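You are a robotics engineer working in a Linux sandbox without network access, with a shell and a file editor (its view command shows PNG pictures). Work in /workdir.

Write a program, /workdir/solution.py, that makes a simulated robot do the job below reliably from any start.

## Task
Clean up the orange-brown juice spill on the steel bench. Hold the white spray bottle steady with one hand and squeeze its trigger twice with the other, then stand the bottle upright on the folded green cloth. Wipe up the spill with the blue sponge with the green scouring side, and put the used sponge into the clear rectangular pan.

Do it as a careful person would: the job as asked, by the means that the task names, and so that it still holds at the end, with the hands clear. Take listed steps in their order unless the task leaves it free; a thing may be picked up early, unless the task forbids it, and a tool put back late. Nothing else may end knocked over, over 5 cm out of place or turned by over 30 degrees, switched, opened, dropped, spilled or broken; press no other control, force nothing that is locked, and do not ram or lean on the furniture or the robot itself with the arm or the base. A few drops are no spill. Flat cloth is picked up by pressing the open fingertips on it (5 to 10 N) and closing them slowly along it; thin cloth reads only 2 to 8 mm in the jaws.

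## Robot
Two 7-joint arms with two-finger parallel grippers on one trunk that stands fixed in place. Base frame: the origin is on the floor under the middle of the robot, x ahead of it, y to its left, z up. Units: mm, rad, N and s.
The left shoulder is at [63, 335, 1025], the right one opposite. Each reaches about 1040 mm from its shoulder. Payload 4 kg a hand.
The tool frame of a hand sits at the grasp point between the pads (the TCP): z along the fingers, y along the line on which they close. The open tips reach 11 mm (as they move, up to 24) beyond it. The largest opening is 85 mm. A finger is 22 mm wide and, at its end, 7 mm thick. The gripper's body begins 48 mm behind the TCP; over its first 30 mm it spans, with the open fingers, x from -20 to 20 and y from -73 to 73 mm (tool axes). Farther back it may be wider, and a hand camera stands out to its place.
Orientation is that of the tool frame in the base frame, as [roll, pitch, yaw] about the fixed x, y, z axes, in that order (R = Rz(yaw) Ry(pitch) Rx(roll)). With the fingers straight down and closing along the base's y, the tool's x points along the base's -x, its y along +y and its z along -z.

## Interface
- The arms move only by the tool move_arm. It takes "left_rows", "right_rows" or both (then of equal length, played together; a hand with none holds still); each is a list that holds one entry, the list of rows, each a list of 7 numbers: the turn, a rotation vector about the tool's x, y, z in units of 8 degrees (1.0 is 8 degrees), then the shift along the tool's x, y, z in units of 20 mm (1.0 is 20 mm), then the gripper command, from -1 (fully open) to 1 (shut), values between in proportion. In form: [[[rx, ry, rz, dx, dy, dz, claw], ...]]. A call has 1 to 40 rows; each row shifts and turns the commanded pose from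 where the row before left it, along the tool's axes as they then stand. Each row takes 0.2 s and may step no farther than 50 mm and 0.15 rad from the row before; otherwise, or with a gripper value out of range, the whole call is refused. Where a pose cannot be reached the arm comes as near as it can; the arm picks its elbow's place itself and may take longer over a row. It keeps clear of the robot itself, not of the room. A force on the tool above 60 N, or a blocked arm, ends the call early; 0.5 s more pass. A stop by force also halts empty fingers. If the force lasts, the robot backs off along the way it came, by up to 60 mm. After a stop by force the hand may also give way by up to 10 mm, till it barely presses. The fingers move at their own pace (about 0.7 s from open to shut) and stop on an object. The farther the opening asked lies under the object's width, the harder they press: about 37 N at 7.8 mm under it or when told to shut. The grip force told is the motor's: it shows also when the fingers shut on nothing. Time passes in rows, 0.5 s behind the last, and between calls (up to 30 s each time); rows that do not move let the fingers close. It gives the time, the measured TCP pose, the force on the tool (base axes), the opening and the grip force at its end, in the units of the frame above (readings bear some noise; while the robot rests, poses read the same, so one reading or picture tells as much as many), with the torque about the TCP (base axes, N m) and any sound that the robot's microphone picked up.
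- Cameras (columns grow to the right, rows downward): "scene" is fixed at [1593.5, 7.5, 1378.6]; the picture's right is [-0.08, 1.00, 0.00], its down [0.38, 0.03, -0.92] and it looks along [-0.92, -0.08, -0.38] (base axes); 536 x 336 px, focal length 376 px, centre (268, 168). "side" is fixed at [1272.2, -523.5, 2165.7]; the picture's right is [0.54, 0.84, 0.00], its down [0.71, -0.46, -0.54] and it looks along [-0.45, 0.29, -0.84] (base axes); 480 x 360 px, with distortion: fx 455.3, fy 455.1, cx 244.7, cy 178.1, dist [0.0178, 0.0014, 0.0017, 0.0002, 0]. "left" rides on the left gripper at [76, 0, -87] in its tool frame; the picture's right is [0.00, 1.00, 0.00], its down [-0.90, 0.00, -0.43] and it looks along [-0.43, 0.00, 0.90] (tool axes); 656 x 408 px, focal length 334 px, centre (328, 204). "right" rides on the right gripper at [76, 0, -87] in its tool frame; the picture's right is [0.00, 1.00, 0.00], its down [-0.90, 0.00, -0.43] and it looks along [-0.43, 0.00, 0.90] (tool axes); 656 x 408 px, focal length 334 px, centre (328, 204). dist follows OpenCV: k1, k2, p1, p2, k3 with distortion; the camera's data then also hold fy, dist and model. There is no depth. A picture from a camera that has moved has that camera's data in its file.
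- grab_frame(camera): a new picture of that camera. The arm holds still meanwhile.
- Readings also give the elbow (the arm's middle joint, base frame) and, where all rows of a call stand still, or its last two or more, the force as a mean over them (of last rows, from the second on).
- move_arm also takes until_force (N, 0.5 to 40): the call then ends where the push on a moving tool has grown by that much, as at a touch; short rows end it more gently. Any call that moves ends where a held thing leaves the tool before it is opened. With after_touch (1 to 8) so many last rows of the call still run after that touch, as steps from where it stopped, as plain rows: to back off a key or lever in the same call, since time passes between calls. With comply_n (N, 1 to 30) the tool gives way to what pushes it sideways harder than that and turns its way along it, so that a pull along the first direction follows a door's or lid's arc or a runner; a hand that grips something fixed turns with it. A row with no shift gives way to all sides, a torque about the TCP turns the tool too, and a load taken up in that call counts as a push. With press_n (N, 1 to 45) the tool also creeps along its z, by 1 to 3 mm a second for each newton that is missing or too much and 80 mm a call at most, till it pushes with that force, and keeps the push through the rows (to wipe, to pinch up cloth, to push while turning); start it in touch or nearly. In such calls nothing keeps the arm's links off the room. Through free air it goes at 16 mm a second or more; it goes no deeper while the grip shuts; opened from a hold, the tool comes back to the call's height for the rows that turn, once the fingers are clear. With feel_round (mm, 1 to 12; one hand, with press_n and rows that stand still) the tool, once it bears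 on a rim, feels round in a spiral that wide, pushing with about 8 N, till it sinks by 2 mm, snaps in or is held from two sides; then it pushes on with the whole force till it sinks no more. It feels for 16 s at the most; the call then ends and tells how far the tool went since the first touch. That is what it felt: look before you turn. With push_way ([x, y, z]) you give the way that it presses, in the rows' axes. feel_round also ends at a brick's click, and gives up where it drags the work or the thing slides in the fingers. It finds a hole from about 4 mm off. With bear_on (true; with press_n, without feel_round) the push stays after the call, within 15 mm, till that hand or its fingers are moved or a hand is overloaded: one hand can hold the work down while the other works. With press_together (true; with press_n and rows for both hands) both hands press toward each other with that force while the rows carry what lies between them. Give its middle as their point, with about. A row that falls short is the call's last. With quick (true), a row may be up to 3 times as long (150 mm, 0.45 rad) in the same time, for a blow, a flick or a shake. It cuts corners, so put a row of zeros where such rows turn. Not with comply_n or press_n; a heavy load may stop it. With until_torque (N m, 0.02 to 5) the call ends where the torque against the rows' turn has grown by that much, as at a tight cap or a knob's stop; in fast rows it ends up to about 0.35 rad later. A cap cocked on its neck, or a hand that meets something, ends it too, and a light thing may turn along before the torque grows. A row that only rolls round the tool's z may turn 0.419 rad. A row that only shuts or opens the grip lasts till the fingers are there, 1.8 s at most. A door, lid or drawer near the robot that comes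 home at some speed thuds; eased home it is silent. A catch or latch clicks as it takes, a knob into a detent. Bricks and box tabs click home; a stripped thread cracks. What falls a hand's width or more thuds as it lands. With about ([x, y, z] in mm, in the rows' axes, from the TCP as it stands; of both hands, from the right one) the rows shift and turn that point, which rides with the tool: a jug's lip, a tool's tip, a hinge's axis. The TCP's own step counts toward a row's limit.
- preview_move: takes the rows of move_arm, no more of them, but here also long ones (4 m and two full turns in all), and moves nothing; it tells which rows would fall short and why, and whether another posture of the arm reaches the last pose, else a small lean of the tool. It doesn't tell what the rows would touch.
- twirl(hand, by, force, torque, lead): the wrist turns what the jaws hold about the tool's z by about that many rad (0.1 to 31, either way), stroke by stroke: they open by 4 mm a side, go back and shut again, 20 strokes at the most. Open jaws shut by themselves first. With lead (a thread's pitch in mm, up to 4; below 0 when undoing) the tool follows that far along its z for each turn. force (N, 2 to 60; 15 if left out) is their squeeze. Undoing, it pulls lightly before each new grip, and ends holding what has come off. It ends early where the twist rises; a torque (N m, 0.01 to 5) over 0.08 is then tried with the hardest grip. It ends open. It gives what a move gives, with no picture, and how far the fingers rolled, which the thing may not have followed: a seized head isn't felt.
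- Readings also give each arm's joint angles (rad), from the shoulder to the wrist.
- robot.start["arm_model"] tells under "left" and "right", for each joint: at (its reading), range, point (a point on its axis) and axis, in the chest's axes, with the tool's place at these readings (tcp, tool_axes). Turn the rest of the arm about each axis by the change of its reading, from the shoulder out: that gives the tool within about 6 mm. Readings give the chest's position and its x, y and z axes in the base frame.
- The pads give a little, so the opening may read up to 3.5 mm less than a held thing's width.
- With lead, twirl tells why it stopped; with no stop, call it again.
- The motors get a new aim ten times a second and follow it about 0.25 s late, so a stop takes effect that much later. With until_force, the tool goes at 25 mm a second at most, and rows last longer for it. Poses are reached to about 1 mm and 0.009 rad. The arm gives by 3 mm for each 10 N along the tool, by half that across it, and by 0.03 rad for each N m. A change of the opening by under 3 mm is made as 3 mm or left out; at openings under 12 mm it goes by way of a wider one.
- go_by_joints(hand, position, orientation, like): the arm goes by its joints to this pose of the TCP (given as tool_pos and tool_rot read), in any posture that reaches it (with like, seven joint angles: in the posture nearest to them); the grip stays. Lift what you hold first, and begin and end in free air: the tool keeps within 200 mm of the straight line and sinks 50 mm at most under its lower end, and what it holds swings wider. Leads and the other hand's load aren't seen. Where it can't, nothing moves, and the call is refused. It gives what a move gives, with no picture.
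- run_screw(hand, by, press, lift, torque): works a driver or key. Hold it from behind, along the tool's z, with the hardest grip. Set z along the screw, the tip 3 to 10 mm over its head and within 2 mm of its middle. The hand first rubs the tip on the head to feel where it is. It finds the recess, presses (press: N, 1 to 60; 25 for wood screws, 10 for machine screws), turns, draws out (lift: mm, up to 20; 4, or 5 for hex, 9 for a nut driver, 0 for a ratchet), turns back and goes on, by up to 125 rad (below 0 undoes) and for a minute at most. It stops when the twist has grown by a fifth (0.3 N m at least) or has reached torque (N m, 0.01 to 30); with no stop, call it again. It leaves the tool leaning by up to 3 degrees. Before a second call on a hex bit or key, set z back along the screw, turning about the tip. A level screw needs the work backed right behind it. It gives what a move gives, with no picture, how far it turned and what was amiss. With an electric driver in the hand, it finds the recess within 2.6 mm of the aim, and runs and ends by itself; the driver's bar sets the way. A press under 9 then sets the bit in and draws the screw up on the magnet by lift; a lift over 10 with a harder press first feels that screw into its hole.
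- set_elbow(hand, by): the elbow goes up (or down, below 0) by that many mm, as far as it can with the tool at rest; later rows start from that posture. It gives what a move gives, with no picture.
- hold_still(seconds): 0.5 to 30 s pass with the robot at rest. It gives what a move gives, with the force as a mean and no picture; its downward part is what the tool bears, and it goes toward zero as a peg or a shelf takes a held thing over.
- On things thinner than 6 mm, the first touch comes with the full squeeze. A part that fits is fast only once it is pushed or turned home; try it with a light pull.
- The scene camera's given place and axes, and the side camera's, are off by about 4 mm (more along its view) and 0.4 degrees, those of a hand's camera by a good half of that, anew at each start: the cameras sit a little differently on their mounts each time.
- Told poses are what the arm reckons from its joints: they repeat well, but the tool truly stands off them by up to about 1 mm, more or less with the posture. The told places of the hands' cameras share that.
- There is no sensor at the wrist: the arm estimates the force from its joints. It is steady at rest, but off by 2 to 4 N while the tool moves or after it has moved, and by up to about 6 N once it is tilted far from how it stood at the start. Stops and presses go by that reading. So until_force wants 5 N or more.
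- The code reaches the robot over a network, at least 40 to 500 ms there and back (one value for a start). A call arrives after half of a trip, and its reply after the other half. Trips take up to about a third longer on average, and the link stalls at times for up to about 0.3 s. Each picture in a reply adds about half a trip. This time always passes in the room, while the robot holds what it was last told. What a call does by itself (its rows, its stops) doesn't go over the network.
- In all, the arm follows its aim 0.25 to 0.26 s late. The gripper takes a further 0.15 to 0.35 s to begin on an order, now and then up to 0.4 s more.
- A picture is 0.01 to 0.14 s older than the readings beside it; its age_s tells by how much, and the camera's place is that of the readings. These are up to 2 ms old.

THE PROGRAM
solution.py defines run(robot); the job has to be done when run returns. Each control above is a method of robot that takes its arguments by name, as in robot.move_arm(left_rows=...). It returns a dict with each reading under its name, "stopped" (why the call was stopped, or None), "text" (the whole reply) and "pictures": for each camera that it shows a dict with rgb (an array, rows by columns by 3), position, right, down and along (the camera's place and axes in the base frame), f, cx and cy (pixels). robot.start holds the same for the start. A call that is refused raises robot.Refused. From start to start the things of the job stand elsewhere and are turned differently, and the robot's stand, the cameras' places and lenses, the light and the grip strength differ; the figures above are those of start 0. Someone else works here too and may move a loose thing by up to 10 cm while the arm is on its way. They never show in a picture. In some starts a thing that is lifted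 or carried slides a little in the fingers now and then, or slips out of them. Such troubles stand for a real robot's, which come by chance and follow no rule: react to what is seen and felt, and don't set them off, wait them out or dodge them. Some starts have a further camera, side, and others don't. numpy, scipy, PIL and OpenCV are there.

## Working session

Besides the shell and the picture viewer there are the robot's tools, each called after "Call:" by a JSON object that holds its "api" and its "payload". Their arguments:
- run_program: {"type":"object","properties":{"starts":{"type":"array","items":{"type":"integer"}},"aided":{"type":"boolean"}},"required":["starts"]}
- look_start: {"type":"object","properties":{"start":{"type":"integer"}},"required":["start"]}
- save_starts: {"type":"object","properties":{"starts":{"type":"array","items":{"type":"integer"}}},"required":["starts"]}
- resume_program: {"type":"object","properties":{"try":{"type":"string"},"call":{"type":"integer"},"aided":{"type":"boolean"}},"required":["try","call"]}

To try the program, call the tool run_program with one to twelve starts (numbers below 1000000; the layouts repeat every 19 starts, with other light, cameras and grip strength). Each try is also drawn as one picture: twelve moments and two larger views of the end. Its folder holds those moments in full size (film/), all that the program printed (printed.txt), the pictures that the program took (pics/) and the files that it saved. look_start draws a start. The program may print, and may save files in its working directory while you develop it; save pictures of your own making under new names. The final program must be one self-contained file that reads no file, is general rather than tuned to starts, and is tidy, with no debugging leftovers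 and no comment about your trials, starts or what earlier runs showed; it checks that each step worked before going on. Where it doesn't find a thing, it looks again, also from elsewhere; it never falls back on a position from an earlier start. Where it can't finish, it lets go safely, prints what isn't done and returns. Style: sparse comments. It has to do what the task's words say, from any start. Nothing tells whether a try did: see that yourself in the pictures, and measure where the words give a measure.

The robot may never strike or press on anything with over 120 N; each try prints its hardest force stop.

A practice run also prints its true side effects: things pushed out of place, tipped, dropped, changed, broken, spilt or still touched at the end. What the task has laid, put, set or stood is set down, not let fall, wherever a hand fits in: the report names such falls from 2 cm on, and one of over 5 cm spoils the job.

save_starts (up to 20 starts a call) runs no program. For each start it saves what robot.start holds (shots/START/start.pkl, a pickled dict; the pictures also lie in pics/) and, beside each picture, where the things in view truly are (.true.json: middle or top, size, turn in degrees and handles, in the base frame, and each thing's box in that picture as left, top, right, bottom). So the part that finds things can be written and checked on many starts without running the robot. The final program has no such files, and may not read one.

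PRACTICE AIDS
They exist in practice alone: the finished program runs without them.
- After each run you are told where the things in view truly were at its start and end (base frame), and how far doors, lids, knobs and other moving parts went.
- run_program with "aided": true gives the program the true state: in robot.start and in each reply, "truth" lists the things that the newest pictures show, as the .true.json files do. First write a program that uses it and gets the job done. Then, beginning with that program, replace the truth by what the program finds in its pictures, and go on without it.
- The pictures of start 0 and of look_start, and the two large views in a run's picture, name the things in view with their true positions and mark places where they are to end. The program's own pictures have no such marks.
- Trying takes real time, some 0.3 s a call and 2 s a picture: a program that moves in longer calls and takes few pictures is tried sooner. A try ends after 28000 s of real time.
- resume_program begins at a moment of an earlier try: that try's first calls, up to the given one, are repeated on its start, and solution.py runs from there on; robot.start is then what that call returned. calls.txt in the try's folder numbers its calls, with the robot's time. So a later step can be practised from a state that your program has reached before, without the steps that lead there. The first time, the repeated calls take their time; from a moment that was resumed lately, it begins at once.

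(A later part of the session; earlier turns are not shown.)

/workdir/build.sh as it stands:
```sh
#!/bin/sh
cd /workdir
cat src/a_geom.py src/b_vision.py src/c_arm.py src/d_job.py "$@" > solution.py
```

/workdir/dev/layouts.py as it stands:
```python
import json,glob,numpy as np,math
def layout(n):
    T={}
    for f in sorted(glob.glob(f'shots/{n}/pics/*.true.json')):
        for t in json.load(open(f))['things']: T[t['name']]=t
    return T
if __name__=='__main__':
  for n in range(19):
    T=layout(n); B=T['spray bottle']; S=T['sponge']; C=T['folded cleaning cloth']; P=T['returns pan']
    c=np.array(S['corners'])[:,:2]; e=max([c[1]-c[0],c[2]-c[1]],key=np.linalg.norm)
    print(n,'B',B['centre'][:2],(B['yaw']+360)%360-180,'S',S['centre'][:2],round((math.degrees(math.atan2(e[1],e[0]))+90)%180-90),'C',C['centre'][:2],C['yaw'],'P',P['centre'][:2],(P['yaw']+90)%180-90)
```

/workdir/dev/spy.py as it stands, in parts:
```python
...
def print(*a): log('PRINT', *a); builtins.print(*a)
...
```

```bash
cd /workdir && cat runs/025_start100/printed.txt; sed -n 1,110p runs/025_start100/log.txt | cut -c1-220; sed -n 20,34p runs/025_start100/calls.txt
```

```text
The job is done.
offsets [-0.9  2.5 -0.2] [-0.7  1.6  2.5]
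> survey
  1 t7.0 mo30 l [ 650  280 1200] F[0 0 0] w85.2 g0.1 
  2 t8.8 mo1 l [ 650  280 1200] F[1 1 0] w0.0 g26.9 
  3 t16.9 go r [ 650 -280 1200] F[1 2 0] w85.2 g0.1 
  4 t18.9 mo1 r [ 650 -280 1200] F[1 2 0] w0.0 g27.3 
  7 t23.0 mo12 l [ 470  380 1201] F[ 3 -1  0] w0.0 g27.0 
  8 t26.4 mo12 r [ 470 -381 1200] F[-2  4 -1] w0.0 g26.6 
    SEE find_bottle bottle v[0, 1, 2, 3] q0.46 at [735.5 434.  800. ] 128 err 2.7 0.0 (0.8s)
    SEE find_cloth cloth v[0, 1, 2, 3] q0.68 at [689. 640. 800.] 80 err 2.2 -0.5 (0.3s)
    SEE find_pan pan v[0, 1, 2, 3] q0.41 at [ 685. -482.  800.] 36 err 2.0 0.0 (3.0s)
    SEE find_sponge sponge v[0, 1, 2, 3] q0.79 at [656. 169. 800.] 123 err 2.0 0.7 (0.2s)
    SEE spill (array([ 739.4, -125.9]), array([74., 86.]))
> plan_spraying
   plan cost None
> plan_turning
   plan cost 6.1
  11 t34.1 go r [ 481 -360 1160] F[-1  3  0] w0.0 g26.8 
  12 t36.3 go r [ 470 -380 1200] F[-2  2 -1] w0.0 g26.9 
> take left bottle
  13 t38.1 mo1 l [ 470  380 1201] F[ 2 -2  1] w84.9 g0.0 
  14 t41.0 go l [ 644  551 1044] F[ 2 -2  1] w84.9 g0.1 
    SEE refind_bottle bottle v[4, 5] q0.52 at [735.5 433.5 800. ] 128 err 2.9 0.5 (0.1s)
    SEE refit_bottle bottle v[0, 1, 2, 3, 4, 5] q0.48 at [735.5 434.  800. ] 129 err 2.7 1.0 (0.1s)
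  17 t44.0 mo9 l [667 520 916] F[ 2 -2  1] w84.9 g0.1 
    SEE refind_bottle bottle v[6, 7] q0.39 at [737.5 432.  800. ] 123 err 5.4 -5.0 (1.2s)
    SEE refit_bottle bottle v[0, 1, 2, 3, 4, 5, 6, 7] q0.46 at [735.5 433.5 800. ] 128 err 2.9 -0.0 (0.2s)
  20 t47.9 mo7 l [729 443 895] F[2 1 1] w84.9 g0.0 
  21 t49.9 mo1 l [728 442 895] F[2 0 1] w56.1 g32.7 
  22 t51.5 mo4 l [728 443 944] F[ 4  0 -8] w56.1 g32.5 | bottle [733 437 984] y-51 t0 lev1502 
> shift_to left
  23 t57.3 mo26 l [680  45 946] F[ 0 -1 -9] w56.1 g31.7 | bottle [680  39 983] y-90 t0 lev1524 
> set_down left
  24 t60.8 mo16 l [680  46 899] F[ 2 -1 -2] w56.1 g32.2 | bottle [680  40 935] y-89 t0 lev1535 row 15 (left hand): TOUCH
> let_go left
  25 t62.2 mo1 l [680  46 899] F[ 1 -1  0] w85.2 g0.0 lev1535 
  26 t65.6 mo14 l [ 679  184 1048] F[ 1 -2 -1] w85.2 g0.1 
    SEE refind_bottle bottle v[8, 9] q0.58 at [680.9  36.8 800. ] 91 err 1.9 -0.4 (0.1s)
    SEE refit_bottle bottle v[8, 9] q0.58 at [680.9  36.8 800. ] 91 err 1.9 -0.4 (0.1s)
  29 t69.5 mo10 l [ 470  379 1200] F[ 3 -1  1] w85.2 g0.1 
> plan_spraying
   plan cost None
> plan_turning
   plan cost 1.6
  30 t74.1 mo1 l [ 470  380 1200] F[ 2 -2  0] w85.2 g0.0 
> take right bottle
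  31 t75.9 mo1 r [ 471 -380 1200] F[-2  1 -2] w85.2 g0.0 
  32 t79.1 go r [ 682 -106 1070] F[-2  1 -2] w85.2 g0.0 
    SEE refind_bottle bottle v[10, 11] q0.59 at [680.9  36.8 800. ] 91 err 1.9 0.1 (0.0s)
    SEE refit_bottle bottle v[8, 9, 10, 11] q0.58 at [680.9  36.8 800. ] 91 err 1.9 -0.4 (0.1s)
  35 t82.2 mo10 r [682 -70 934] F[-2  0 -1] w85.2 g0.0 
    SEE refind_bottle bottle v[12, 13] q0.57 at [680.9  37.3 800. ] 92 err 1.4 1.1 (0.1s)
    SEE refit_bottle bottle v[8, 9, 10, 11, 12, 13] q0.57 at [680.9  36.8 800. ] 91 err 1.9 -0.4 (0.1s)
  38 t84.9 mo7 r [682  23 894] F[-2  0  0] w85.2 g0.0 
  39 t86.8 mo1 r [681  23 895] F[-2  0  2] w56.1 g32.6 
  40 t88.4 mo4 r [683  22 943] F[ -2   2 -10] w56.1 g33.1 | bottle [683  40 983] y-90 t0 lev1507 
> shift_to right
  41 t92.7 mo18 r [747  28 945] F[-3  3 -9] w56.1 g32.7 | bottle [762  37 985] y-151 t1 lev1393 
> set_down right
  42 t96.4 mo15 r [747  26 895] F[-1  3 -4] w56.1 g33.0 | bottle [763  34 935] y-151 t1 lev1405 row 15 (right hand): TOUCH
> let_go right
  43 t97.7 mo1 r [747  26 895] F[-2  2 -1] w85.2 g0.1 lev1408 
  44 t101.1 mo14 r [ 636  -38 1069] F[-1  2 -2] w85.2 g0.0 
    SEE refind_bottle bottle v[14, 15] q0.52 at [760.9  32.8 800. ] 28 err 1.5 -0.9 (0.1s)
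    SEE refit_bottle bottle v[14, 15] q0.52 at [760.9  32.8 800. ] 28 err 1.5 -0.9 (0.1s)
  47 t108.4 go r [ 470 -380 1200] F[-1  2 -1] w85.2 g0.1 
> plan_spraying
   plan cost 3.7
  48 t110.2 mo1 r [ 470 -380 1200] F[-2  2 -1] w85.2 g0.0 
> take left bottle
  49 t111.0 mo1 l [ 470  380 1200] F[3 0 0] w85.2 g0.0 
  50 t112.1 go l [ 456  354 1235] F[ 3 -1 -1] w85.2 g0.1 
  51 t116.6 go l [ 776  257 1244] F[3 0 2] w85.2 g0.0 
  52 t120.1 go l [ 815  103 1206] F[ 5 -1  2] w85.2 g0.1 
  53 t123.6 go l [ 623  -28 1149] F[4 0 1] w85.2 g0.0 
  54 t124.8 go l [ 630  -37 1052] F[ 3 -1  4] w85.2 g0.1 
    SEE refind_bottle bottle v[16, 17] q0.46 at [760.9  33.8 800. ] 28 err 0.5 -1.4 (0.1s)
    SEE refit_bottle bottle v[14, 15, 16, 17] q0.49 at [760.9  33.8 800. ] 29 err 0.5 -0.4 (0.1s)
  57 t127.7 mo9 l [664 -18 924] F[ 3 -1  2] w85.2 g0.0 
    SEE refind_bottle bottle v[18, 19] q0.50 at [762.9  34.8 800. ] 27 err 2.3 -2.4 (0.0s)
    SEE refit_bottle bottle v[14, 15, 16, 17, 18, 19] q0.49 at [760.9  33.3 800. ] 27 err 1.0 -1.9 (0.1s)
  60 t130.3 mo7 l [750  28 899] F[ 3 -1  1] w85.2 g0.1 
  61 t132.2 mo1 l [750  28 900] F[2 0 1] w56.1 g32.8 
  62 t133.8 mo4 l [750  28 949] F[ 3 -2 -6] w56.1 g32.7 | bottle [763  34 984] y-151 t0 lev1703 
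> spray
  63 t142.4 mo40 l [633 272 966] F[ 0  0 -8] w56.1 g32.6 | bottle [641 242 987] y106 t34 lev1356 
  64 t143.7 mo3 l [638 255 968] F[ 1  0 -8] w56.1 g32.8 | bottle [646 222 983] y107 t45 lev1370 
  65 t144.6 mo1 r [ 470 -380 1200] F[-3  2  0] w85.2 g0.0 
  66 t146.1 go r [ 481 -331 1182] F[-3 -1 -1] w85.2 g0.0 
  67 t151.4 go r [ 671  -58 1110] F[-2  1 -2] w85.2 g0.1 
  !! refused go_by_joints was refused: it found no way there; nothing moved
  69 t153.9 go r [ 611   36 1136] F[-1  0  0] w85.2 g0.2 
  70 t156.2 go r [ 480  103 1207] F[0 0 0] w85.2 g0.1 
  71 t157.7 go r [ 496  126 1023] F[-2  2  2] w85.2 g0.0 
    SEE refit_bottle bottle v[20] q0.74 LYING centre [646.5 221.  981.9] true [646.0, 222.0, 983.0] axis -75 up [-0.0, 0.72] (0.0s)
  73 t159.4 mo4 r [ 574  146 1024] F[-3  1  0] w85.2 g0.1 
    SEE refit_bottle bottle v[21] q0.81 LYING centre [646.2 222.3 983. ] true [646.0, 222.0, 983.0] axis -75 up [-0.0, 0.71] (0.0s)
  75 t161.8 mo8 r [ 660  170 1024] F[-1  0  0] w85.2 g0.0 
> squeeze
  76 t166.1 mo12 r [ 658  173 1026] F[-4  4  2] w48.9 g31.7 | bottle [647 221 982] y106 t44 heard: click 
  77 t168.4 mo1 r [ 657  174 1026] F[-1  2  2] w76.8 g0.1 | bottle [646 222 984] y107 t43 
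> squeeze
  78 t172.5 mo12 r [ 655  177 1028] F[-5  4  1] w47.1 g32.1 heard: click 
  79 t174.8 mo1 r [ 654  178 1028] F[-2  1 -1] w75.9 g0.0 | bottle [646 223 985] y107 t42 
  80 t175.8 mo1 r [ 654  178 1028] F[-2  1 -1] w85.2 g0.0 
  81 t177.7 mo7 r [ 573  147 1024] F[-1  3  0] w85.2 g0.1 
  82 t178.5 mo1 r [ 567  154 1026] F[-1  2  1] w85.2 g0.0 
  83 t179.7 mo3 r [ 489  133 1026] F[-1  2  0] w85.2 g0.0 
    SEE refit_bottle bottle v[22] q0.75 LYING centre [645.7 224.4 984.6] true [646.0, 223.0, 984.0] axis -75 up [-0.0, 0.74] (0.0s)
> stand_bottle
20 47.9 s move_arm
21 49.9 s move_arm
22 51.5 s move_arm
23 57.3 s move_arm
24 60.8 s move_arm
25 62.2 s move_arm
26 65.6 s move_arm
27 65.7 s grab_frame
28 65.9 s grab_frame
29 69.5 s move_arm
30 74.1 s move_arm
31 75.9 s move_arm
32 79.1 s go_by_joints
33 79.2 s grab_frame
34 79.4 s grab_frame
```

View /workdir/runs/024_start100/pics/032_right.png

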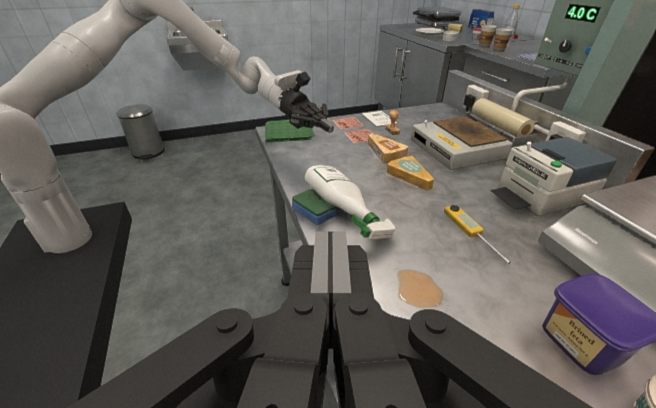

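```bash
cd /workdir && ls runs/024_start100/ runs/024_start100/film; cat dev/scan.py; cat dev/drop.py; grep -l "left the tool" runs/*/log.txt
```

```text
runs/024_start100/:
calls.txt
film
film.png
pics
printed.txt
solution.py

runs/024_start100/film:
00_0s.png
01_23s.png
02_51s.png
03_71s.png
04_106s.png
05_148s.png
06_178s.png
07_237s.png
08_288s.png
09_368s.png
10_446s.png
11_512s.png
import sys,glob,re,collections
import numpy as np
Q=collections.defaultdict(list)
for g in sys.argv[1:]:
  for p in sorted(glob.glob(f'runs/{g}*/log.txt')):
    run=p.split('/')[1]; L=open(p).read().split('\n'); held=False
    for i,l in enumerate(L):
        m=re.match(r'\s+SEE (\w+) (\w+) v\[(.*?)\] q([\d.-]+) .*?err ([\d.]+) ([\d.-]+)',l)
        if m: Q[m[1],m[2],min(m[3].count(',')+1,3)].append((float(m[4]),float(m[5]),abs(float(m[6])),run,i+1))
        if 'PRINT' in l and 'done.' not in l or 'refused' in l or ' dq' in l: print(run,i+1,l[:160])
        if 'traces' in l and not re.search(r'\] 0 ',l): print(run,i+1,l[:160])
        m=re.search(r' (go|gr)\d* [lr] .*? w([\d.]+) g([\d.-]+).*\| (\w+)',l)
        if m and float(m[3])<1: print(run,i+1,'MOVED?',l[:170])
for k in sorted(Q):
    v=Q[k]; a=np.array([x[:3] for x in v])
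    print(k,len(v),'q',np.percentile(a[:,0],[0,10,50]).round(2).tolist(),'e',np.percentile(a[:,1],[50,90,100]).round(1).tolist(),'a',np.percentile(a[:,2],[50,90,100]).round(1).tolist(),min(v)[3:],max(v,key=lambda x:x[1])[3:])

_carry = Job.carry
DROPPED = []
def carry(self, arm, *way):
    tilt = math.degrees(math.acos(min(1, (way[-1] @ arm.hold)[2, 2])))
    if arm.held == 'bottle' and tilt > 30 and not DROPPED:
        DROPPED.append(1); rng = np.random.default_rng(int(abs(self.seen['pan'][1, 3]) * 10))
        _carry(self, arm, *way[:-1]); part = in_steps([way[-2], way[-1]], 22, 4); k = int(rng.integers(5, len(part)))
        _carry(self, arm, part[k]); shut = rng.random() < 0.7; log('DROP at', 4 * (k + 1), shut)
        rows = [[0] * 6 + [1 - 2 * 64 / 85]] * 2 + [[0] * 6 + [1]] * 5 if shut else [[0] * 6 + [-1]] * 6
        arm.play(rows)
        if not shut: arm.grip(0)
        self.check_hold(arm)
    _carry(self, arm, *way)
Job.carry = carry
runs/006_start13/log.txt
runs/017_start3/log.txt
runs/017_start8/log.txt
runs/017_start9/log.txt
runs/019_start14/log.txt
runs/020_start21/log.txt
runs/020_start22/log.txt
runs/020_start32/log.txt
runs/021_start53/log.txt
runs/022_start39/log.txt
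runs/022_start53/log.txt
runs/023_start53/log.txt
runs/023_start57/log.txt
```

```bash
cd /workdir && cp solution.py /tmp/keep.py && cat > solution.py <<'E'
def run(robot):
    s=robot.start
    print(s['text'][:1500]); print(s['stopped'])
    for t in s.get('truth') or []: print(t)
    r=robot.hold_still(seconds=0.5); print(r['text'][:700])
    r=robot.grab_frame(camera='right'); r=robot.grab_frame(camera='left')
    for t in r.get('truth') or []:
        if 'bottle' in t['name'] or 'sponge' in t['name']: print(t)
E
grep -B3 -A6 "left the tool" runs/017_start3/log.txt runs/019_start14/log.txt runs/020_start2[12]/log.txt runs/021_start53/log.txt | cut -c1-230
```

```text
runs/017_start3/log.txt-    SEE refit_bottle bottle v[8, 9, 10, 11, 12, 13] q0.47 at [645.1 228.8 800. ] 32 err 2.6 0.3 (0.2s)
runs/017_start3/log.txt-  45 t114.6 mo7 l [635 221 901] F[ 0 -3  1] w85.2 g0.0 
runs/017_start3/log.txt-  46 t116.8 mo1 l [635 222 901] F[-1 -1  1] w56.1 g35.5 
runs/017_start3/log.txt:  47 t118.3 mo3 l [635 220 952] F[ 1 -4  2] w45.3 g17.3 | bottle [651 229 935] y-153 t0 lev1274 row 3 (left hand): the held thing left the tool
runs/017_start3/log.txt-PRINT Taking it again: the bottle has slid in the hand.
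runs/017_start3/log.txt-  48 t119.8 mo13 l [635 220 952] F[ 0 -2  1] w45.3 g35.5 lev1275 row 3 (left hand): TOUCH
runs/017_start3/log.txt-  49 t121.4 mo1 l [635 220 952] F[ 0 -2  1] w84.9 g0.1 
runs/017_start3/log.txt-  50 t125.0 mo14 l [ 520  149 1053] F[ 0 -2 -1] w84.9 g0.1 
runs/017_start3/log.txt-    SEE refit_bottle bottle v[14, 15] q0.48 at [648.1 226.8 800. ] 28 err 1.6 1.3 (0.1s)
runs/017_start3/log.txt-    SEE find_bottle bottle v[14, 15] q0.46 at [646.1 224.8 800. ] 26 err 4.3 -1.0 (0.5s)
--
runs/017_start3/log.txt-  128 t286.4 mo4 r [ 752 -332  887] F[1 2 0] w64.8 g0.1 | sponge [ 754 -330  854] 
runs/017_start3/log.txt-  129 t288.7 mo1 r [ 752 -332  887] F[0 2 0] w34.7 g3.0 | sponge [ 757 -328  847] 
runs/017_start3/log.txt-  130 t290.8 mo6 r [ 752 -331  969] F[ 0  2 -1] w34.7 g3.2 | sponge [ 757 -327  929] 
runs/017_start3/log.txt:  131 t292.3 mo11 r [ 668 -346 1038] F[2 2 0] w34.1 g0.1 | sponge [ 739 -354  860] row 4 (right hand): the held thing left the tool
runs/017_start3/log.txt:PRINT Trouble: the right hand did not arrive: stopped in row 4 (right hand): the held thing left the tool; the commanded pose is now the measured one.
runs/017_start3/log.txt-> free_hands
runs/017_start3/log.txt-  132 t293.9 mo1 r [ 668 -346 1038] F[1 2 0] w85.2 g0.1 | sponge [ 751 -356  851] 
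runs/017_start3/log.txt-  133 t296.7 mo10 r [ 619 -370 1204] F[2 0 0] w85.2 g0.1 
runs/017_start3/log.txt-> survey
runs/017_start3/log.txt-  134 t302.2 go l [ 770  452 1380] F[ 2 -3  0] w85.2 g0.1 
runs/017_start3/log.txt-  135 t305.6 go l [ 793  453 1337] F[ 0 -2  0] w85.2 g0.0 
--
runs/019_start14/log.txt-  23 t53.9 mo7 l [681  70 901] F[-2  4  2] w85.2 g0.0 
runs/019_start14/log.txt-  24 t55.9 mo1 l [681  71 902] F[1 4 1] w56.0 g42.3 | bottle [688  58 935] y121 t0 
runs/019_start14/log.txt-  25 t57.2 mo3 l [682  69 955] F[-1  3  3] w56.8 g0.2 | bottle [681  61 937] y127 t4 lev1380 
runs/019_start14/log.txt:  26 t58.3 mo1 l [682  71 951] F[-1  3  3] w46.0 g42.5 | bottle [688  60 935] y127 t1 lev1383 row 1 (left hand): the held thing left the tool
runs/019_start14/log.txt-PRINT Taking it again: the bottle has slid in the hand.
runs/019_start14/log.txt-  27 t59.6 mo13 l [682  71 951] F[0 4 4] w46.0 g42.6 lev1383 row 3 (left hand): TOUCH
runs/019_start14/log.txt-  28 t61.0 mo1 l [682  71 951] F[-1  4  3] w85.2 g0.1 | bottle [690  61 935] y127 t0 
runs/019_start14/log.txt-  29 t64.5 mo14 l [ 608  186 1053] F[-3  3  0] w85.2 g0.1 
runs/019_start14/log.txt-    SEE refit_bottle bottle v[8, 9] q0.56 at [687.5  61.  800. ] -54 err 2.0 -0.5 (0.0s)
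runs/019_start14/log.txt-    SEE refit_bottle bottle v[8, 9] q0.56 at [687.5  61.  800. ] -54 err 2.0 -0.5 (0.0s)
--
runs/020_start21/log.txt-  47 t100.5 mo1 l [671  91 901] F[1 0 0] w55.9 g38.8 
runs/020_start21/log.txt-  48 t101.6 mo3 l [670  91 950] F[ 2  1 -8] w55.9 g38.9 | bottle [682 103 984] y-134 t0 lev1550 
runs/020_start21/log.txt-> spray
runs/020_start21/log.txt:  49 t109.6 mo40 l [699 230 961] F[ 2 -2  1] w37.7 g25.8 | bottle [697 249 935] y96 t0 lev1612 row 37 (left hand): the held thing left the tool
runs/020_start21/log.txt-PRINT Trouble: the bottle has slid in the hand.
runs/020_start21/log.txt-> free_hands
runs/020_start21/log.txt-  50 t110.6 mo2 r [ 470 -379 1200] F[-1  1  0] w85.1 g0.0 
runs/020_start21/log.txt-    SEE refit_bottle bottle v[16] q0.13 at [695.8 273.8 812.2] -85 err 23.4 -1.1 (0.1s)
runs/020_start21/log.txt-    SEE refit_bottle bottle v[16] q0.63 at [697.1 258.6 799.7] -85 err 8.1 -1.1 (0.0s)
runs/020_start21/log.txt-> let_go left
--
runs/020_start21/log.txt-  77 t162.4 mo1 l [696 264 900] F[ 4 -1  1] w55.9 g38.3 
runs/020_start21/log.txt-  78 t163.5 mo3 l [696 263 950] F[ 2 -1 -7] w55.9 g38.6 | bottle [698 247 984] y95 t0 lev1474 
runs/020_start21/log.txt-> spray
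runs/020_start21/log.txt:  79 t165.8 mo14 l [701 210 964] F[3 1 2] w35.5 g10.2 | bottle [699 227 935] y92 t1 lev1488 row 9 (left hand): the held thing left the tool
runs/020_start21/log.txt-PRINT Trouble: the bottle has slid in the hand.
runs/020_start21/log.txt-> free_hands
runs/020_start21/log.txt-  80 t166.5 mo1 r [ 470 -379 1201] F[0 0 2] w0.0 g30.7 
runs/020_start21/log.txt-    SEE refit_bottle bottle v[25] q-0.11 at [692.4 303.3 856.6] -85 err 72.8 2.6 (0.1s)
runs/020_start21/log.txt-    SEE refit_bottle bottle v[25] q0.60 at [697.9 233.5 797.9] -85 err 2.8 2.7 (0.0s)
runs/020_start21/log.txt-> let_go left
--
runs/020_start22/log.txt-    SEE refit_bottle bottle v[4, 5, 6, 7, 8, 9] q0.57 at [649.7 228.5 800. ] 5 err 1.3 0.5 (0.1s)
runs/020_start22/log.txt-  28 t64.8 mo6 l [636 227 895] F[ 1 -3 -2] w84.7 g0.0 
runs/020_start22/log.txt-  29 t66.8 mo1 l [636 227 895] F[ 1 -4 -2] w56.4 g36.0 
runs/020_start22/log.txt:  30 t68.4 mo3 l [636 226 945] F[ 2 -2 -4] w48.7 g10.4 lev1140 row 3 (left hand): the held thing left the tool
runs/020_start22/log.txt-PRINT Taking it again: the bottle has slid in the hand.
runs/020_start22/log.txt-  31 t69.8 mo13 l [635 226 944] F[ 0 -3 -2] w48.7 g34.6 lev1143 row 3 (left hand): TOUCH
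runs/020_start22/log.txt-  32 t71.8 mo1 l [636 226 945] F[ 1 -2 -2] w85.2 g0.2 
runs/020_start22/log.txt-  33 t74.6 mo10 l [ 564  219 1011] F[ 5 -4 -3] w85.2 g0.1 
runs/020_start22/log.txt-    SEE refind_bottle bottle v[10, 11] q0.58 at [650.7 227.  800. ] 3 err 2.5 1.5 (0.1s)
runs/020_start22/log.txt-    SEE refit_bottle bottle v[10, 11] q0.58 at [650.7 227.  800. ] 3 err 2.5 1.5 (0.1s)
--
runs/020_start22/log.txt-    SEE refit_bottle bottle v[12, 13, 14, 15, 16, 17, 18, 19] q0.52 at [649.5 225.  800. ] 2 err 1.4 -0.5 (0.2s)
runs/020_start22/log.txt-  61 t136.8 mo7 r [638 224 901] F[-3  2  2] w85.2 g0.1 
runs/020_start22/log.txt-  62 t138.9 mo1 r [637 224 902] F[-2  4  0] w55.9 g36.1 
runs/020_start22/log.txt:  63 t140.4 mo3 r [639 223 953] F[-2  1  1] w45.6 g1.1 | bottle [649 223 935] y-178 t0 lev1733 row 3 (right hand): the held thing left the tool
runs/020_start22/log.txt-PRINT Taking it again: the bottle is not in the hand.
runs/020_start22/log.txt-  64 t142.5 mo1 r [639 223 953] F[-2  1  0] w85.2 g0.0 
runs/020_start22/log.txt-  65 t146.0 mo14 r [ 502  220 1052] F[-2  2  2] w85.2 g0.0 
runs/020_start22/log.txt-    SEE refind_bottle bottle v[20, 21] q0.47 at [496.3 331.  800. ] -94 err 185.8 -96.0 (1.3s)
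runs/020_start22/log.txt-    SEE refit_bottle bottle v[20, 21] q-0.23 at [656.3 221.  852. ] -1 err 9.0 -2.8 (0.1s)
runs/020_start22/log.txt-> plan_spraying
--
runs/020_start22/log.txt-    SEE refit_bottle bottle v[22, 23, 24, 25, 26, 27] q0.53 at [648.3 221.  800. ] 1 err 2.1 -1.0 (0.2s)
runs/020_start22/log.txt-  92 t204.2 mo7 r [636 221 901] F[-2  2  1] w85.2 g0.1 
runs/020_start22/log.txt-  93 t206.3 mo1 r [636 221 901] F[-1  3  1] w55.9 g35.7 
runs/020_start22/log.txt:  94 t208.4 mo3 r [637 220 954] F[-3  1  0] w43.2 g35.4 | bottle [647 220 935] y-178 t0 lev1727 row 3 (right hand): the held thing left the tool
runs/020_start22/log.txt-PRINT Taking it again: the bottle has slid in the hand.
runs/020_start22/log.txt-  95 t210.0 mo14 r [637 219 954] F[-4  1  0] w43.2 g35.6 lev1728 row 4 (right hand): TOUCH
runs/020_start22/log.txt-  96 t212.1 mo1 r [637 220 954] F[-3  2  2] w85.2 g0.1 
runs/020_start22/log.txt-  97 t215.6 mo14 r [ 499  216 1053] F[-3  1  1] w85.2 g0.0 
runs/020_start22/log.txt-    SEE refind_bottle bottle v[28, 29] q0.50 at [645.8 218.  800. ] 1 err 2.0 -1.5 (0.1s)
runs/020_start22/log.txt-    SEE refit_bottle bottle v[28, 29] q0.50 at [645.8 218.  800. ] 1 err 2.0 -1.5 (0.1s)
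--
runs/021_start53/log.txt-  24 t68.0 mo1 l [685 -34 900] F[-6  2  1] w56.1 g42.2 
runs/021_start53/log.txt-  25 t70.3 mo3 l [686 -35 951] F[-6  1 -6] w56.1 g42.5 | bottle [700 -27 986] y-148 t0 lev1695 
runs/021_start53/log.txt-> spray
runs/021_start53/log.txt:  26 t72.5 mo30 l [690  28 956] F[-4 -2  3] w45.2 g26.3 | bottle [695  29 937] y-160 t10 lev1447 row 6 (left hand): the held thing left the tool
runs/021_start53/log.txt-PRINT Trouble: the bottle has slid in the hand.
runs/021_start53/log.txt-> free_hands
runs/021_start53/log.txt-  27 t73.8 mo2 r [ 470 -380 1200] F[ 4 -3 -2] w0.0 g34.7 
runs/021_start53/log.txt-    SEE refit_bottle bottle v[8] q0.09 at [710.6  32.8 810.3] 10 err 38.6 -9.6 (0.1s)
runs/021_start53/log.txt-    SEE refit_bottle bottle v[8] q0.14 at [712.6  33.2 810.7] 10 err 40.6 -9.7 (0.0s)
runs/021_start53/log.txt-> put_aside left
--
runs/021_start53/log.txt-    SEE refit_bottle bottle v[11, 12, 13, 14, 15, 16, 17, 18] q0.48 at [714.5  36.5 800. ] 10 err 1.0 -2.0 (0.2s)
runs/021_start53/log.txt-  59 t160.1 mo7 l [702  34 902] F[-4  0  1] w84.8 g0.1 
runs/021_start53/log.txt-  60 t162.3 mo1 l [702  34 902] F[-4  0  0] w56.1 g42.3 
runs/021_start53/log.txt:  61 t164.1 mo3 l [703  35 952] F[-4  2  0] w45.5 g0.1 lev1510 row 3 (left hand): the held thing left the tool
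runs/021_start53/log.txt-PRINT Taking it again: the bottle is not in the hand.
runs/021_start53/log.txt-  62 t165.8 mo1 l [702  35 952] F[-4  2  1] w84.8 g0.0 
runs/021_start53/log.txt-  63 t169.5 mo14 l [ 568   10 1053] F[-5  2  2] w84.8 g0.1 
runs/021_start53/log.txt-    SEE refind_bottle bottle v[19, 20] q0.40 at [714.9  37.2 800. ] 7 err 0.6 -3.0 (3.4s)
runs/021_start53/log.txt-    SEE refit_bottle bottle v[19, 20] q-0.33 at [690.4  37.2 850.8] 14 err 24.2 4.3 (0.1s)
runs/021_start53/log.txt-  66 t176.2 go l [ 544   36 1225] F[-5  0  0] w84.8 g0.1 
```

Call:
{"api": "resume_program", "payload": {"try": "024_start100", "call": 23, "aided": true}}

```text
start 100: the program ran to its end; ended at 58 s after 3 calls; force stops 0; side effects: spray cleaner tipped; sponge was laid on the spill, not wiped over it; picture: runs/026_start100/film.png
truly, at the start (base frame, mm): spray bottle middle [732.0, 436.0, 935.0], turned -52.0 degrees; spray bottle trigger middle [709.0, 465.0, 1025.0], turned to -0.0 degrees (shut 0.0, open 20.0); folded cleaning cloth middle [687.0, 639.0, 810.0], turned 80.0 degrees; sponge middle [654.0, 169.0, 816.0]; returns pan middle [685.0, -480.0, 850.0], turned 36.0 degrees
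truly, at the end (base frame, mm): spray bottle middle [704.0, 133.0, 835.0], turned 12.0 degrees; spray bottle trigger middle [689.0, 37.0, 848.0], turned to -0.0 degrees (shut 0.0, open 20.0); folded cleaning cloth middle [687.0, 639.0, 810.0], turned 80.0 degrees; sponge middle [628.0, 165.0, 817.0]; returns pan middle [685.0, -480.0, 850.0], turned 36.0 degrees; fresh cut baby swiss wedge middle [928.0, 391.0, 818.0], turned -80.0 degrees; fresh cut alpine reserve wedge middle [932.0, 219.0, 816.0], turned 100.0 degrees; spare price tag middle [910.0, 520.0, 801.0], turned -90.0 degrees; thermometer button middle [935.0, 43.0, 819.0], slid to -0.0 (shut 0.0, open 3.0); date stamp middle [1030.0, 520.0, 839.0], turned -90.0 degrees; spare price tag middle [910.0, 640.0, 801.0], turned -90.0 degrees; probe thermometer middle [935.0, -36.0, 809.0], turned -90.0 degrees
truly, parts that move: spray bottle trigger turns from 0 (shut) to 20 (open) degrees: -0 at the start, -0 to -0 on the way, -0 at the end; thermometer button slides from 0 (shut) to 3 (open) mm: -0 at the start, -0 to -0 on the way, -0 at the end
p_z': [799.0, 821.0]}
{'name': 'sponge', 'centre': [631.0, 165.0, 818.0], 'corners': [[677.0, 137.0, 824.0], [641.0, 219.0, 828.0], [584.0, 194.0, 809.0], [621.0, 112.0, 807.0]], 'top_z': 837.0}
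{'name': 'returns pan', 'centre': [685.0, -480.0, 850.0], 'size': [176.0, 162.0, 100.0], 'yaw': 36.0, 'tilt': 0, 'foot_top_z': [800.0, 900.0]}
{'name': 'fresh cut baby swiss wedge', 'centre': [928.0, 391.0, 818.0], 'size': [140.0, 95.0, 36.0], 'yaw': -80.0, 'tilt': 0, 'foot_top_z': [800.0, 836.0]}
{'name': 'fresh cut alpine reserve wedge', 'centre': [932.0, 219.0, 816.0], 'size': [135.0, 95.0, 32.0], 'yaw': 100.0, 'tilt': 0, 'foot_top_z': [800.0, 832.0]}
{'name': 'spare price tag', 'centre': [910.0, 520.0, 801.0], 'size': [88.0, 90.0, 2.0], 'yaw': -90.0, 'tilt': 0, 'foot_top_z': [800.0, 802.0]}
{'name': 'date stamp', 'centre': [1030.0, 520.0, 839.0], 'size': [62.0, 32.0, 78.0], 'yaw': -90.0, 'tilt': 0, 'foot_top_z': [800.0, 878.0], 'handles': [[1030.0, 520.0, 861.0]]}
{'name': 'spare price tag', 'centre': [910.0, 640.0, 801.0], 'size': [88.0, 90.0, 2.0], 'yaw': -90.0, 'tilt': 0, 'foot_top_z': [800.0, 802.0]}
{'name': 'probe thermometer', 'centre': [935.0, -36.0, 809.0], 'size': [192.0, 36.0, 18.0], 'yaw': -90.0, 'tilt': 0, 'foot_top_z': [800.0, 818.0]}
t: 58.0
left_tool_pos: [713.3, 323.6, 945.0]
left_tool_rot: [-3.115, -1.351, -1.134]
left_contact_force: [2.3, -0.9, 0.3]
left_mean force: [2.33, -0.84, 0.25]
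left_moment: [0.11, -0.15, -0.46]
left_gripper_width: 0.0
left_grasp_force: 25.4
left_joint angles: [-0.693, 1.096, -0.435, 1.319, -1.11, 1.166, 2.283]
left_elbow: [343.1, 573.1, 1220.0]
right_tool_pos: [470.0, -379.9, 1200.0]
right_tool_rot: [-3.128, -1.445, 1.239]
right_contact_force: [-1.0, 1.8, -2.0]
right_mean force: [-0.97, 1.85, -2.02]
right_moment: [0.27, 0.09, 0.2]
right_gripper_width: 0.0
right_grasp_force: 26.4
right_joint angles: [-1.37, 0.644, -0.885, 1.606, -0.904, 1.557, 1.991]
right_elbow: [102.0, -575.0, 1364.0]
chest 
{'name': 'spray bottle', 'centre': [704.0, 133.0, 835.0], 'size': [111.0, 58.0, 270.0], 'yaw': 12.0, 'tilt': 91, 'foot_top_z': [785.0, 885.0]}
{'name': 'spray bottle trigger', 'centre': [689.0, 37.0, 848.0], 'handles': [[682.0, 41.0, 851.0]], 'moves': 'turns', 'axis': [-0.38, -0.06, -0.92], 'pivot': [697.0, 16.0, 846.0], 'now': -0.0, 'shut_open': [0.0, 20.0]}
{'name': 'sponge', 'centre': [628.0, 165.0, 817.0], 'corners': [[674.0, 137.0, 823.0], [638.0, 219.0, 829.0], [582.0, 194.0, 806.0], [618.0, 112.0, 806.0]], 'top_z': 835.0}
```

```bash
cd /workdir && head -40 runs/026_start100/printed.txt | cut -c1-300; grep -h "left the tool" runs/0{17,19,20,21,22,23}*/log.txt | cut -c1-200; grep -c "> take .* bottle" runs/0{17,18,19,20,21,22,23}*/log.txt | awk -F: '{s+=$2} END {print s, NR}'
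```

```text
t: 56.9
left_tool_pos: [713.3, 323.5, 945.0]
left_tool_rot: [-3.115, -1.351, -1.134]
left_contact_force: [2.6, -0.1, 0.2]
left_moment: [0.15, -0.1, -0.59]
left_gripper_width: 38.4
left_grasp_force: 2.2
left_joint angles: [-0.693, 1.096, -0.436, 1.319, -1.11, 1.166, 2.283]
left_elbow: [343.1, 573.1, 1220.0]
right_tool_pos: [470.0, -380.0, 1200.0]
right_tool_rot: [-3.128, -1.445, 1.239]
right_contact_force: [-1.0, 1.9, -2.0]
right_moment: [0.26, 0.1, 0.19]
right_gripper_width: 0.0
right_grasp_force: 27.1
right_joint angles: [-1.37, 0.644, -0.885, 1.606, -0.904, 1.557, 1.991]
right_elbow: [102.0, -575.0, 1364.0]
left joints allow a turn about the tool's z of: [2.094, -5.411]
chest position: [0.1, 0.0, 1024.9]
chest axes: [[1.0, 0.0, 0.0], [0.0, 1.0, 0.0], [0.0, 0.0, 1.0]]
stopped in row 8 (left hand): the held thing left the tool; the commanded pose is now the measured one
stopped in row 8 (left hand): the held thing left the tool; the commanded pose is now the measured one
{'name': 'spray bottle', 'centre': [708.0, 132.0, 837.0], 'size': [111.0, 58.0, 270.0], 'yaw': 11.0, 'tilt': 90, 'foot_top_z': [790.0, 885.0]}
{'name': 'spray bottle trigger', 'centre': [692.0, 37.0, 850.0], 'handles': [[684.0, 41.0, 853.0]], 'moves': 'turns', 'axis': [-0.36, -0.07, -0.93], 'pivot': [700.0, 15.0, 849.0], 'now': -0.0, 'shut_open': [0.0, 20.0]}
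{'name': 'folded cleaning cloth', 'centre': [687.0, 639.0, 810.0], 'size': [161.0, 168.0, 20.0], 'yaw': 80.0, 'tilt': 0, 'foot_top_z': [799.0, 821.0]}
{'name': 'sponge', 'centre': [631.0, 165.0, 818.0], 'corners': [[677.0, 137.0, 824.0], [641.0, 219.0, 828.0], [584.0, 194.0, 809.0], [621.0, 112.0, 807.0]], 'top_z': 837.0}
{'name': 'returns pan', 'centre': [685.0, -480.0, 850.0], 'size': [176.0, 162.0, 100.0], 'yaw': 36.0, 'tilt': 0, 'foot_top_z': [800.0, 900.0]}
{'name': 'fresh cut baby swiss wedge', 'centre': [928.0, 391.0, 818.0], 'size': [140.0, 95.0, 36.0], 'yaw': -80.0, 'tilt': 0, 'foot_top_z': [800.0, 836.0]}
{'name': 'fresh cut alpine reserve wedge', 'centre': [932.0, 219.0, 816.0], 'size': [135.0, 95.0, 32.0], 'yaw': 100.0, 'tilt': 0, 'foot_top_z': [800.0, 832.0]}
{'name': 'spare price tag', 'centre': [910.0, 520.0, 801.0], 'size': [88.0, 90.0, 2.0], 'yaw': -90.0, 'tilt': 0, 'foot_top_z': [800.0, 802.0]}
{'name': 'date stamp', 'centre': [1030.0, 520.0, 839.0], 'size': [62.0, 32.0, 78.0], 'yaw': -90.0, 'tilt': 0, 'foot_top_z': [800.0, 878.0], 'handles': [[1030.0, 520.0, 861.0]]}
{'name': 'spare price tag', 'centre': [910.0, 640.0, 801.0], 'size': [88.0, 90.0, 2.0], 'yaw': -90.0, 'tilt': 0, 'foot_top_z': [800.0, 802.0]}
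{'name': 'probe thermometer', 'centre': [935.0, -36.0, 809.0], 'size': [192.0, 36.0, 18.0], 'yaw': -90.0, 'tilt': 0, 'foot_top_z': [800.0, 818.0]}
t: 58.0
left_tool_pos: [713.3, 323.6, 945.0]
left_tool_rot: [-3.115, -1.351, -1.134]
left_contact_force: [2.3, -0.9, 0.3]
left_mean force: [2.33, -0.84, 0.25]
left_moment: [0.11, -0.15, -0.46]
left_gripper_width: 0.0
  47 t118.3 mo3 l [635 220 952] F[ 1 -4  2] w45.3 g17.3 | bottle [651 229 935] y-153 t0 lev1274 row 3 (left hand): the held thing left the tool
  131 t292.3 mo11 r [ 668 -346 1038] F[2 2 0] w34.1 g0.1 | sponge [ 739 -354  860] row 4 (right hand): the held thing left the tool
PRINT Trouble: the right hand did not arrive: stopped in row 4 (right hand): the held thing left the tool; the commanded pose is now the measured one.
  117 t282.5 mo9 r [ 500 -388 1163] F[-1  0 -1] w34.8 g0.0 | sponge [ 507 -400 1123] row 8 (right hand): the held thing left the tool
PRINT Trouble: the right hand did not arrive: stopped in row 8 (right hand): the held thing left the tool; the commanded pose is now the measured one.
  127 t308.9 mo12 r [ 567 -326 1200] F[-1  2 -1] w0.0 g27.2 | sponge [ 772 -223  860] heard: thud, thud row 6 (right hand): the held thing left the tool
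PRINT Trouble: the right hand did not arrive: stopped in row 6 (right hand): the held thing left the tool; the commanded pose is now the measured one.
  123 t254.5 mo1 r [ 650 -280 1199] F[1 0 0] w0.0 g29.0 | sponge [ 773 -220  872] heard: thud row 1 (right hand): the held thing left the tool
  26 t58.3 mo1 l [682  71 951] F[-1  3  3] w46.0 g42.5 | bottle [688  60 935] y127 t1 lev1383 row 1 (left hand): the held thing left the tool
  49 t109.6 mo40 l [699 230 961] F[ 2 -2  1] w37.7 g25.8 | bottle [697 249 935] y96 t0 lev1612 row 37 (left hand): the held thing left the tool
  79 t165.8 mo14 l [701 210 964] F[3 1 2] w35.5 g10.2 | bottle [699 227 935] y92 t1 lev1488 row 9 (left hand): the held thing left the tool
  30 t68.4 mo3 l [636 226 945] F[ 2 -2 -4] w48.7 g10.4 lev1140 row 3 (left hand): the held thing left the tool
  63 t140.4 mo3 r [639 223 953] F[-2  1  1] w45.6 g1.1 | bottle [649 223 935] y-178 t0 lev1733 row 3 (right hand): the held thing left the tool
  94 t208.4 mo3 r [637 220 954] F[-3  1  0] w43.2 g35.4 | bottle [647 220 935] y-178 t0 lev1727 row 3 (right hand): the held thing left the tool
  32 t70.7 mo1 l [670  84 950] F[-3 -3 -3] w45.9 g23.5 | bottle [686  78 935] y162 t0 lev1307 row 1 (left hand): the held thing left the tool
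  26 t72.5 mo30 l [690  28 956] F[-4 -2  3] w45.2 g26.3 | bottle [695  29 937] y-160 t10 lev1447 row 6 (left hand): the held thing left the tool
  61 t164.1 mo3 l [703  35 952] F[-4  2  0] w45.5 g0.1 lev1510 row 3 (left hand): the held thing left the tool
  23 t57.0 mo4 l [678 169 951] F[ 4  4 -2] w45.5 g14.7 | bottle [679 153 935] y96 t1 lev1403 row 4 (left hand): the held thing left the tool
  54 t159.8 mo27 l [804 103 905] F[-2 -1  0] w0.0 g34.2 | bottle [810 138 827] y27 t91 lev1670 row 7 (left hand): the held thing left the tool
  105 t306.8 mo27 l [829  87 897] F[-3  1  0] w0.0 g28.2 | bottle [837 124 828] y33 t91 lev1704 row 6 (left hand): the held thing left the tool
  52 t156.6 mo27 l [785  64 896] F[-1  2 -1] w0.0 g34.7 | bottle [787  96 827] y18 t91 lev1649 row 6 (left hand): the held thing left the tool
  95 t274.0 mo4 r [745 173 940] F[ 4 -5 -9] w49.2 g41.4 lev1717 row 4 (right hand): the held thing left the tool
  47 t137.5 mo27 l [796 107 976] F[ 0  2 -1] w0.0 g25.8 | bottle [779  55 828] y-5 t91 lev1602 row 16 (left hand): the held thing left the tool
93 38
```

```bash
cd /workdir && ./build.sh && cat dev/fake.py; cat runs/024_start100/pics/042_left.json; ls shots | head -80 | tr '\n' ' '
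```

```text
import sys,pickle,time,traceback,io,contextlib,os
os.environ['OMP_NUM_THREADS']='1';os.environ['OPENBLAS_NUM_THREADS']='1'
sys.path.insert(0,'dev')
exec(''.join(open(f'src/{n}.py').read() for n in('a_geom','b_vision','c_arm','d_job')))
from layouts import layout
np.set_printoptions(precision=1,suppress=True,linewidth=200)
START=pickle.load(open('shots/0/start.pkl','rb'))
SPILLS=pickle.load(open('dev/spills.pkl','rb')) if os.path.exists('dev/spills.pkl') else {}
def world(n,rng=None):
    T=layout(n); B=T['spray bottle']; S=T['sponge']; C=T['folded cleaning cloth']; P=T['returns pan']
    c=np.array(S['corners'])[:,:2]; e=max([c[1]-c[0],c[2]-c[1]],key=np.linalg.norm)
    W={'bottle':standing(*B['centre'][:2],B['yaw']+180),'sponge':standing(*S['centre'][:2],bearing(e)),'cloth':standing(*C['centre'][:2],C['yaw']),'pan':standing(*P['centre'][:2],P['yaw'])}
    sp=SPILLS.get(n,np.array([min(max(P['centre'][0]+30,690),788),max(-190,P['centre'][1]+200)]))
    if rng is not None:
        R={'bottle':55,'sponge':50,'cloth':95,'pan':95}
        for k in W:
            for _ in range(50):
                a=rng.uniform(0,6.3); r=rng.uniform(0,100) if rng.random()<0.5 else 0
                T=shift(r*math.cos(a),r*math.sin(a),0)@W[k]@yaw(rng.uniform(0,360))
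                if T[0,3]>590 and all(np.linalg.norm((T-W[o])[:2,3])>R[k]+R[o]+10 for o in W if o!=k) and np.linalg.norm(T[:2,3]-sp)>R[k]+50: W[k]=T; break
    pts=np.array([(x,y) for x in range(-45,46,3) for y in range(-45,46,3) if (x/42)**2+(y/45)**2<=1])+sp
    return W,pts
class Fake:
    class Refused(Exception): pass
    def __init__(s,W):
        s.W=W; s.ch={h:Chain(START,h) for h in('left','right')}; s.q={h:np.array(START[h+'_joint angles']) for h in s.ch}
        s.w={h:85. for h in s.ch}; s.f={h:0. for h in s.ch}; s.held={h:None for h in s.ch}; s.t=0; s.start={**START,**s.reply()}; s.worst={}; s.ev=[]
    def pose(s,h):
        p,R=s.ch[h].forward(s.q[h][None])[:2]; T=shift(*p[0]); T[:3,:3]=R[0]; return T
    def reply(s,stopped=None,text=''):
        r={'stopped':stopped,'text':text,'t':s.t}
        for h in s.ch:
            T=s.pose(h); r.update({h+'_tool_pos':T[:3,3],h+'_tool_rot':Rotation.from_matrix(T[:3,:3]).as_euler('xyz'),h+'_joint angles':s.q[h],h+'_gripper_width':s.w[h],h+'_grasp_force':s.f[h]})
        return r
    def note(s,k,v):
        if v<s.worst.get(k,(1e9,))[0]: s.worst[k]=(round(float(v),2),round(s.t))
    def balls(s,h): return np.vstack([placed(s.pose(h),hand_balls(s.w[h])),np.column_stack([s.ch[h].links(s.q[h][None])[0],Chain.LINK_RADII])])
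    def check(s,h):
        if s.held[h]: s.W[s.held[h][0]]=s.pose(h)@s.held[h][1]
        b=s.balls(h); s.note('slack',s.ch[h].slack(s.q[h])); s.note('arms',clearance(b[:,:3],b[:,3],[],s.balls('left' if h=='right' else 'right')))
        s.note('room',clearance(b[:,:3],b[:,3],ROOM[1:]))
        for k,T in s.W.items():
            if np.linalg.norm(apply(T,(0,0,200 if k=='bottle' and h=='right' and s.held['left'] else 50))-s.pose(h)[:3,3])>135:
                s.note(k,clearance(b[:,:3],b[:,3],boxes_of_bottle(T) if k=='bottle' else [box_of(T,SHAPES[k])]))
    def go_by_joints(s,hand,position,orientation,like):
        d=np.abs(np.array(like)-s.q[hand]).max()
        for q in np.linspace(s.q[hand],like,12): s.q[hand]=q; s.check(hand)
        s.t+=3*d+.5; return s.reply()
    def move_arm(s,left_rows=None,right_rows=None,until_force=None,**k):
        h='left' if left_rows else 'right'; rows=(left_rows or right_rows)[0]; T=s.pose(h); text=''; ch=s.ch[h]
        assert len(rows)<=40
        for r in rows:
            assert np.linalg.norm(r[3:6])*20<=50 and np.linalg.norm(r[:3])*math.radians(8)<=0.15 and abs(r[6])<=1,r
            D=shift(*np.array(r[3:6])*20); D[:3,:3]=Rotation.from_rotvec(np.radians(np.array(r[:3])*8)).as_matrix(); T=T@D
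            for _ in range(4):
                q=ch.toward(s.q[h][None],T)[0][0]; s.q[h]=np.clip(s.q[h]+np.clip(q-s.q[h],-.3,.3),ch.low,ch.high)
            s.t+=.2; w=(1-r[6])*42.5; s.w[h]=w; s.f[h]=0; P=s.pose(h)
            if s.held[h] and w>60:
                k=s.held[h][0]; W=s.W[k]; s.W[k]=standing(*W[:2,3],bearing(W[:3,0]),20*(k=='bottle' and W[2,3]>810)); s.held[h]=None; s.ev.append(f'put {k} {W[:3,3]} {bearing(W[:3,0]):.0f}')
            if not s.held[h] and w<55:
                for k,z in(('bottle',98),('sponge',34)):
                    if np.linalg.norm(apply(s.W[k],(0,0,z))-P[:3,3])<20 and not(k=='sponge' and w<40):
                        if k=='sponge':
                            s.ev.append(f'skew{(bearing(s.W[k][:3,1])-bearing(P[:3,1])+90)%180-90:.0f} cant{math.degrees(math.asin(P[2,1])):.0f} lean{math.degrees(math.acos(-P[2,2])):.0f}')
                            lean=math.degrees(math.atan2(P[2,0],-P[2,2])); s.W[k]=P@np.linalg.inv(sponge_grip(lean))
                        s.held[h]=(k,np.linalg.inv(P)@s.W[k]); s.ev.append(f'{h[0]} takes {k} h{heading_of(P):.0f}')
                if np.linalg.norm(apply(s.W['bottle'],(10,0,202))-P[:3,3])<15 and w<48: s.w[h]=48; s.f[h]=30; text='heard: click'
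            if s.held[h]: s.w[h],s.f[h]=(56.4,37) if s.held[h][0]=='bottle' else (w,5)
            s.check(h)
            if until_force and s.held[h]:
                k=s.held[h][0]; W=s.W[k]; floor=820 if k=='bottle' and np.linalg.norm((W-s.W['cloth'])[:2,3])<80 else 801
                if W[2,3]<floor: return s.reply('force')
        s.t+=.5; return s.reply(None,text)
def trial(n,seed=None):
    W,pts=world(n,None if seed is None else np.random.default_rng(seed)); F=Fake(W)
    desc=' '.join(f'{k[0]}({T[0,3]:.0f},{T[1,3]:.0f},{bearing(T[:3,0]):.0f})' for k,T in W.items())
    class V:
        plain=1
        def sample(s,a,p): return np.ones(p.shape[:-1])
    Job.look=lambda s,*a:[V()]; Job.find=lambda s,name,v,known,near=None: F.W[name].copy() if name=='bottle' or near is None else min((F.W[name]@yaw(a) for a in(0,180)),key=lambda T:gap(T,near)[1])
    Job.merge_bottle_views=lambda s,v,b,f:f
    globals().update(camera_offset=lambda *a:0,View=lambda *a:0)
    g=globals(); g['find_spill']=lambda v:pts; g['share_seen']=lambda *a:1; g['find_traces']=lambda v,s:([],1); g['refit_bottle']=lambda v,p,m=None:(1,F.W['bottle'].copy())
    for nm in('plan_spraying','plan_turning'):
        if not hasattr(Job,'_'+nm): setattr(Job,'_'+nm,getattr(Job,nm))
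        def f(s,nm=nm):
            r=getattr(s,'_'+nm)(); p=r[1] if nm=='plan_turning' else r; F.ev.append(nm[5]+(f'{p.cost:.1f}'+('' if p.note.lift else 'SLIDE') if p else '-')); return r
        setattr(Job,nm,f)
    t=time.time(); o=io.StringIO()
    with contextlib.redirect_stdout(o):
        try: run(F)
        except Exception: print(traceback.format_exc()[-600:])
    out=o.getvalue().strip().split('\n'); ok=out==['The job is done.']; bad={k:v for k,v in F.worst.items() if v[0]<(0.05 if k=='slack' else 5)}
    return ok and not bad,f"{n}/{seed} {desc} cpu{time.time()-t:.0f} t{F.t:.0f} {'' if ok else out[:3]+out[-1:]} {bad or ''}\n      "+'; '.join(F.ev[:16])
if __name__=='__main__':
    from multiprocessing import Pool
    if sys.argv[1]=='r': jobs=[(s%19,s) for s in range(int(sys.argv[2]),int(sys.argv[3]))]
    else: jobs=[(int(a),) for a in sys.argv[1:]]
    with Pool(2) as p: R=p.starmap(trial,jobs,1)
    for ok,txt in R:
        if not ok or sys.argv[1]!='r': print(txt)
    print(sum(r[0] for r in R),'of',len(R))
{"position": [681.4, 280.8, 1310.3], "right": [0.0065, -1.0, -0.0022], "down": [-1.0, -0.0065, 0.003], "along": [-0.003, 0.0022, -1.0], "f": 333.7, "cx": 328.0, "cy": 204.0, "age_s": 0.042}0 1 10 11 12 13 14 15 16 17 18 2 3 4 5 6 7 8 9 
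```

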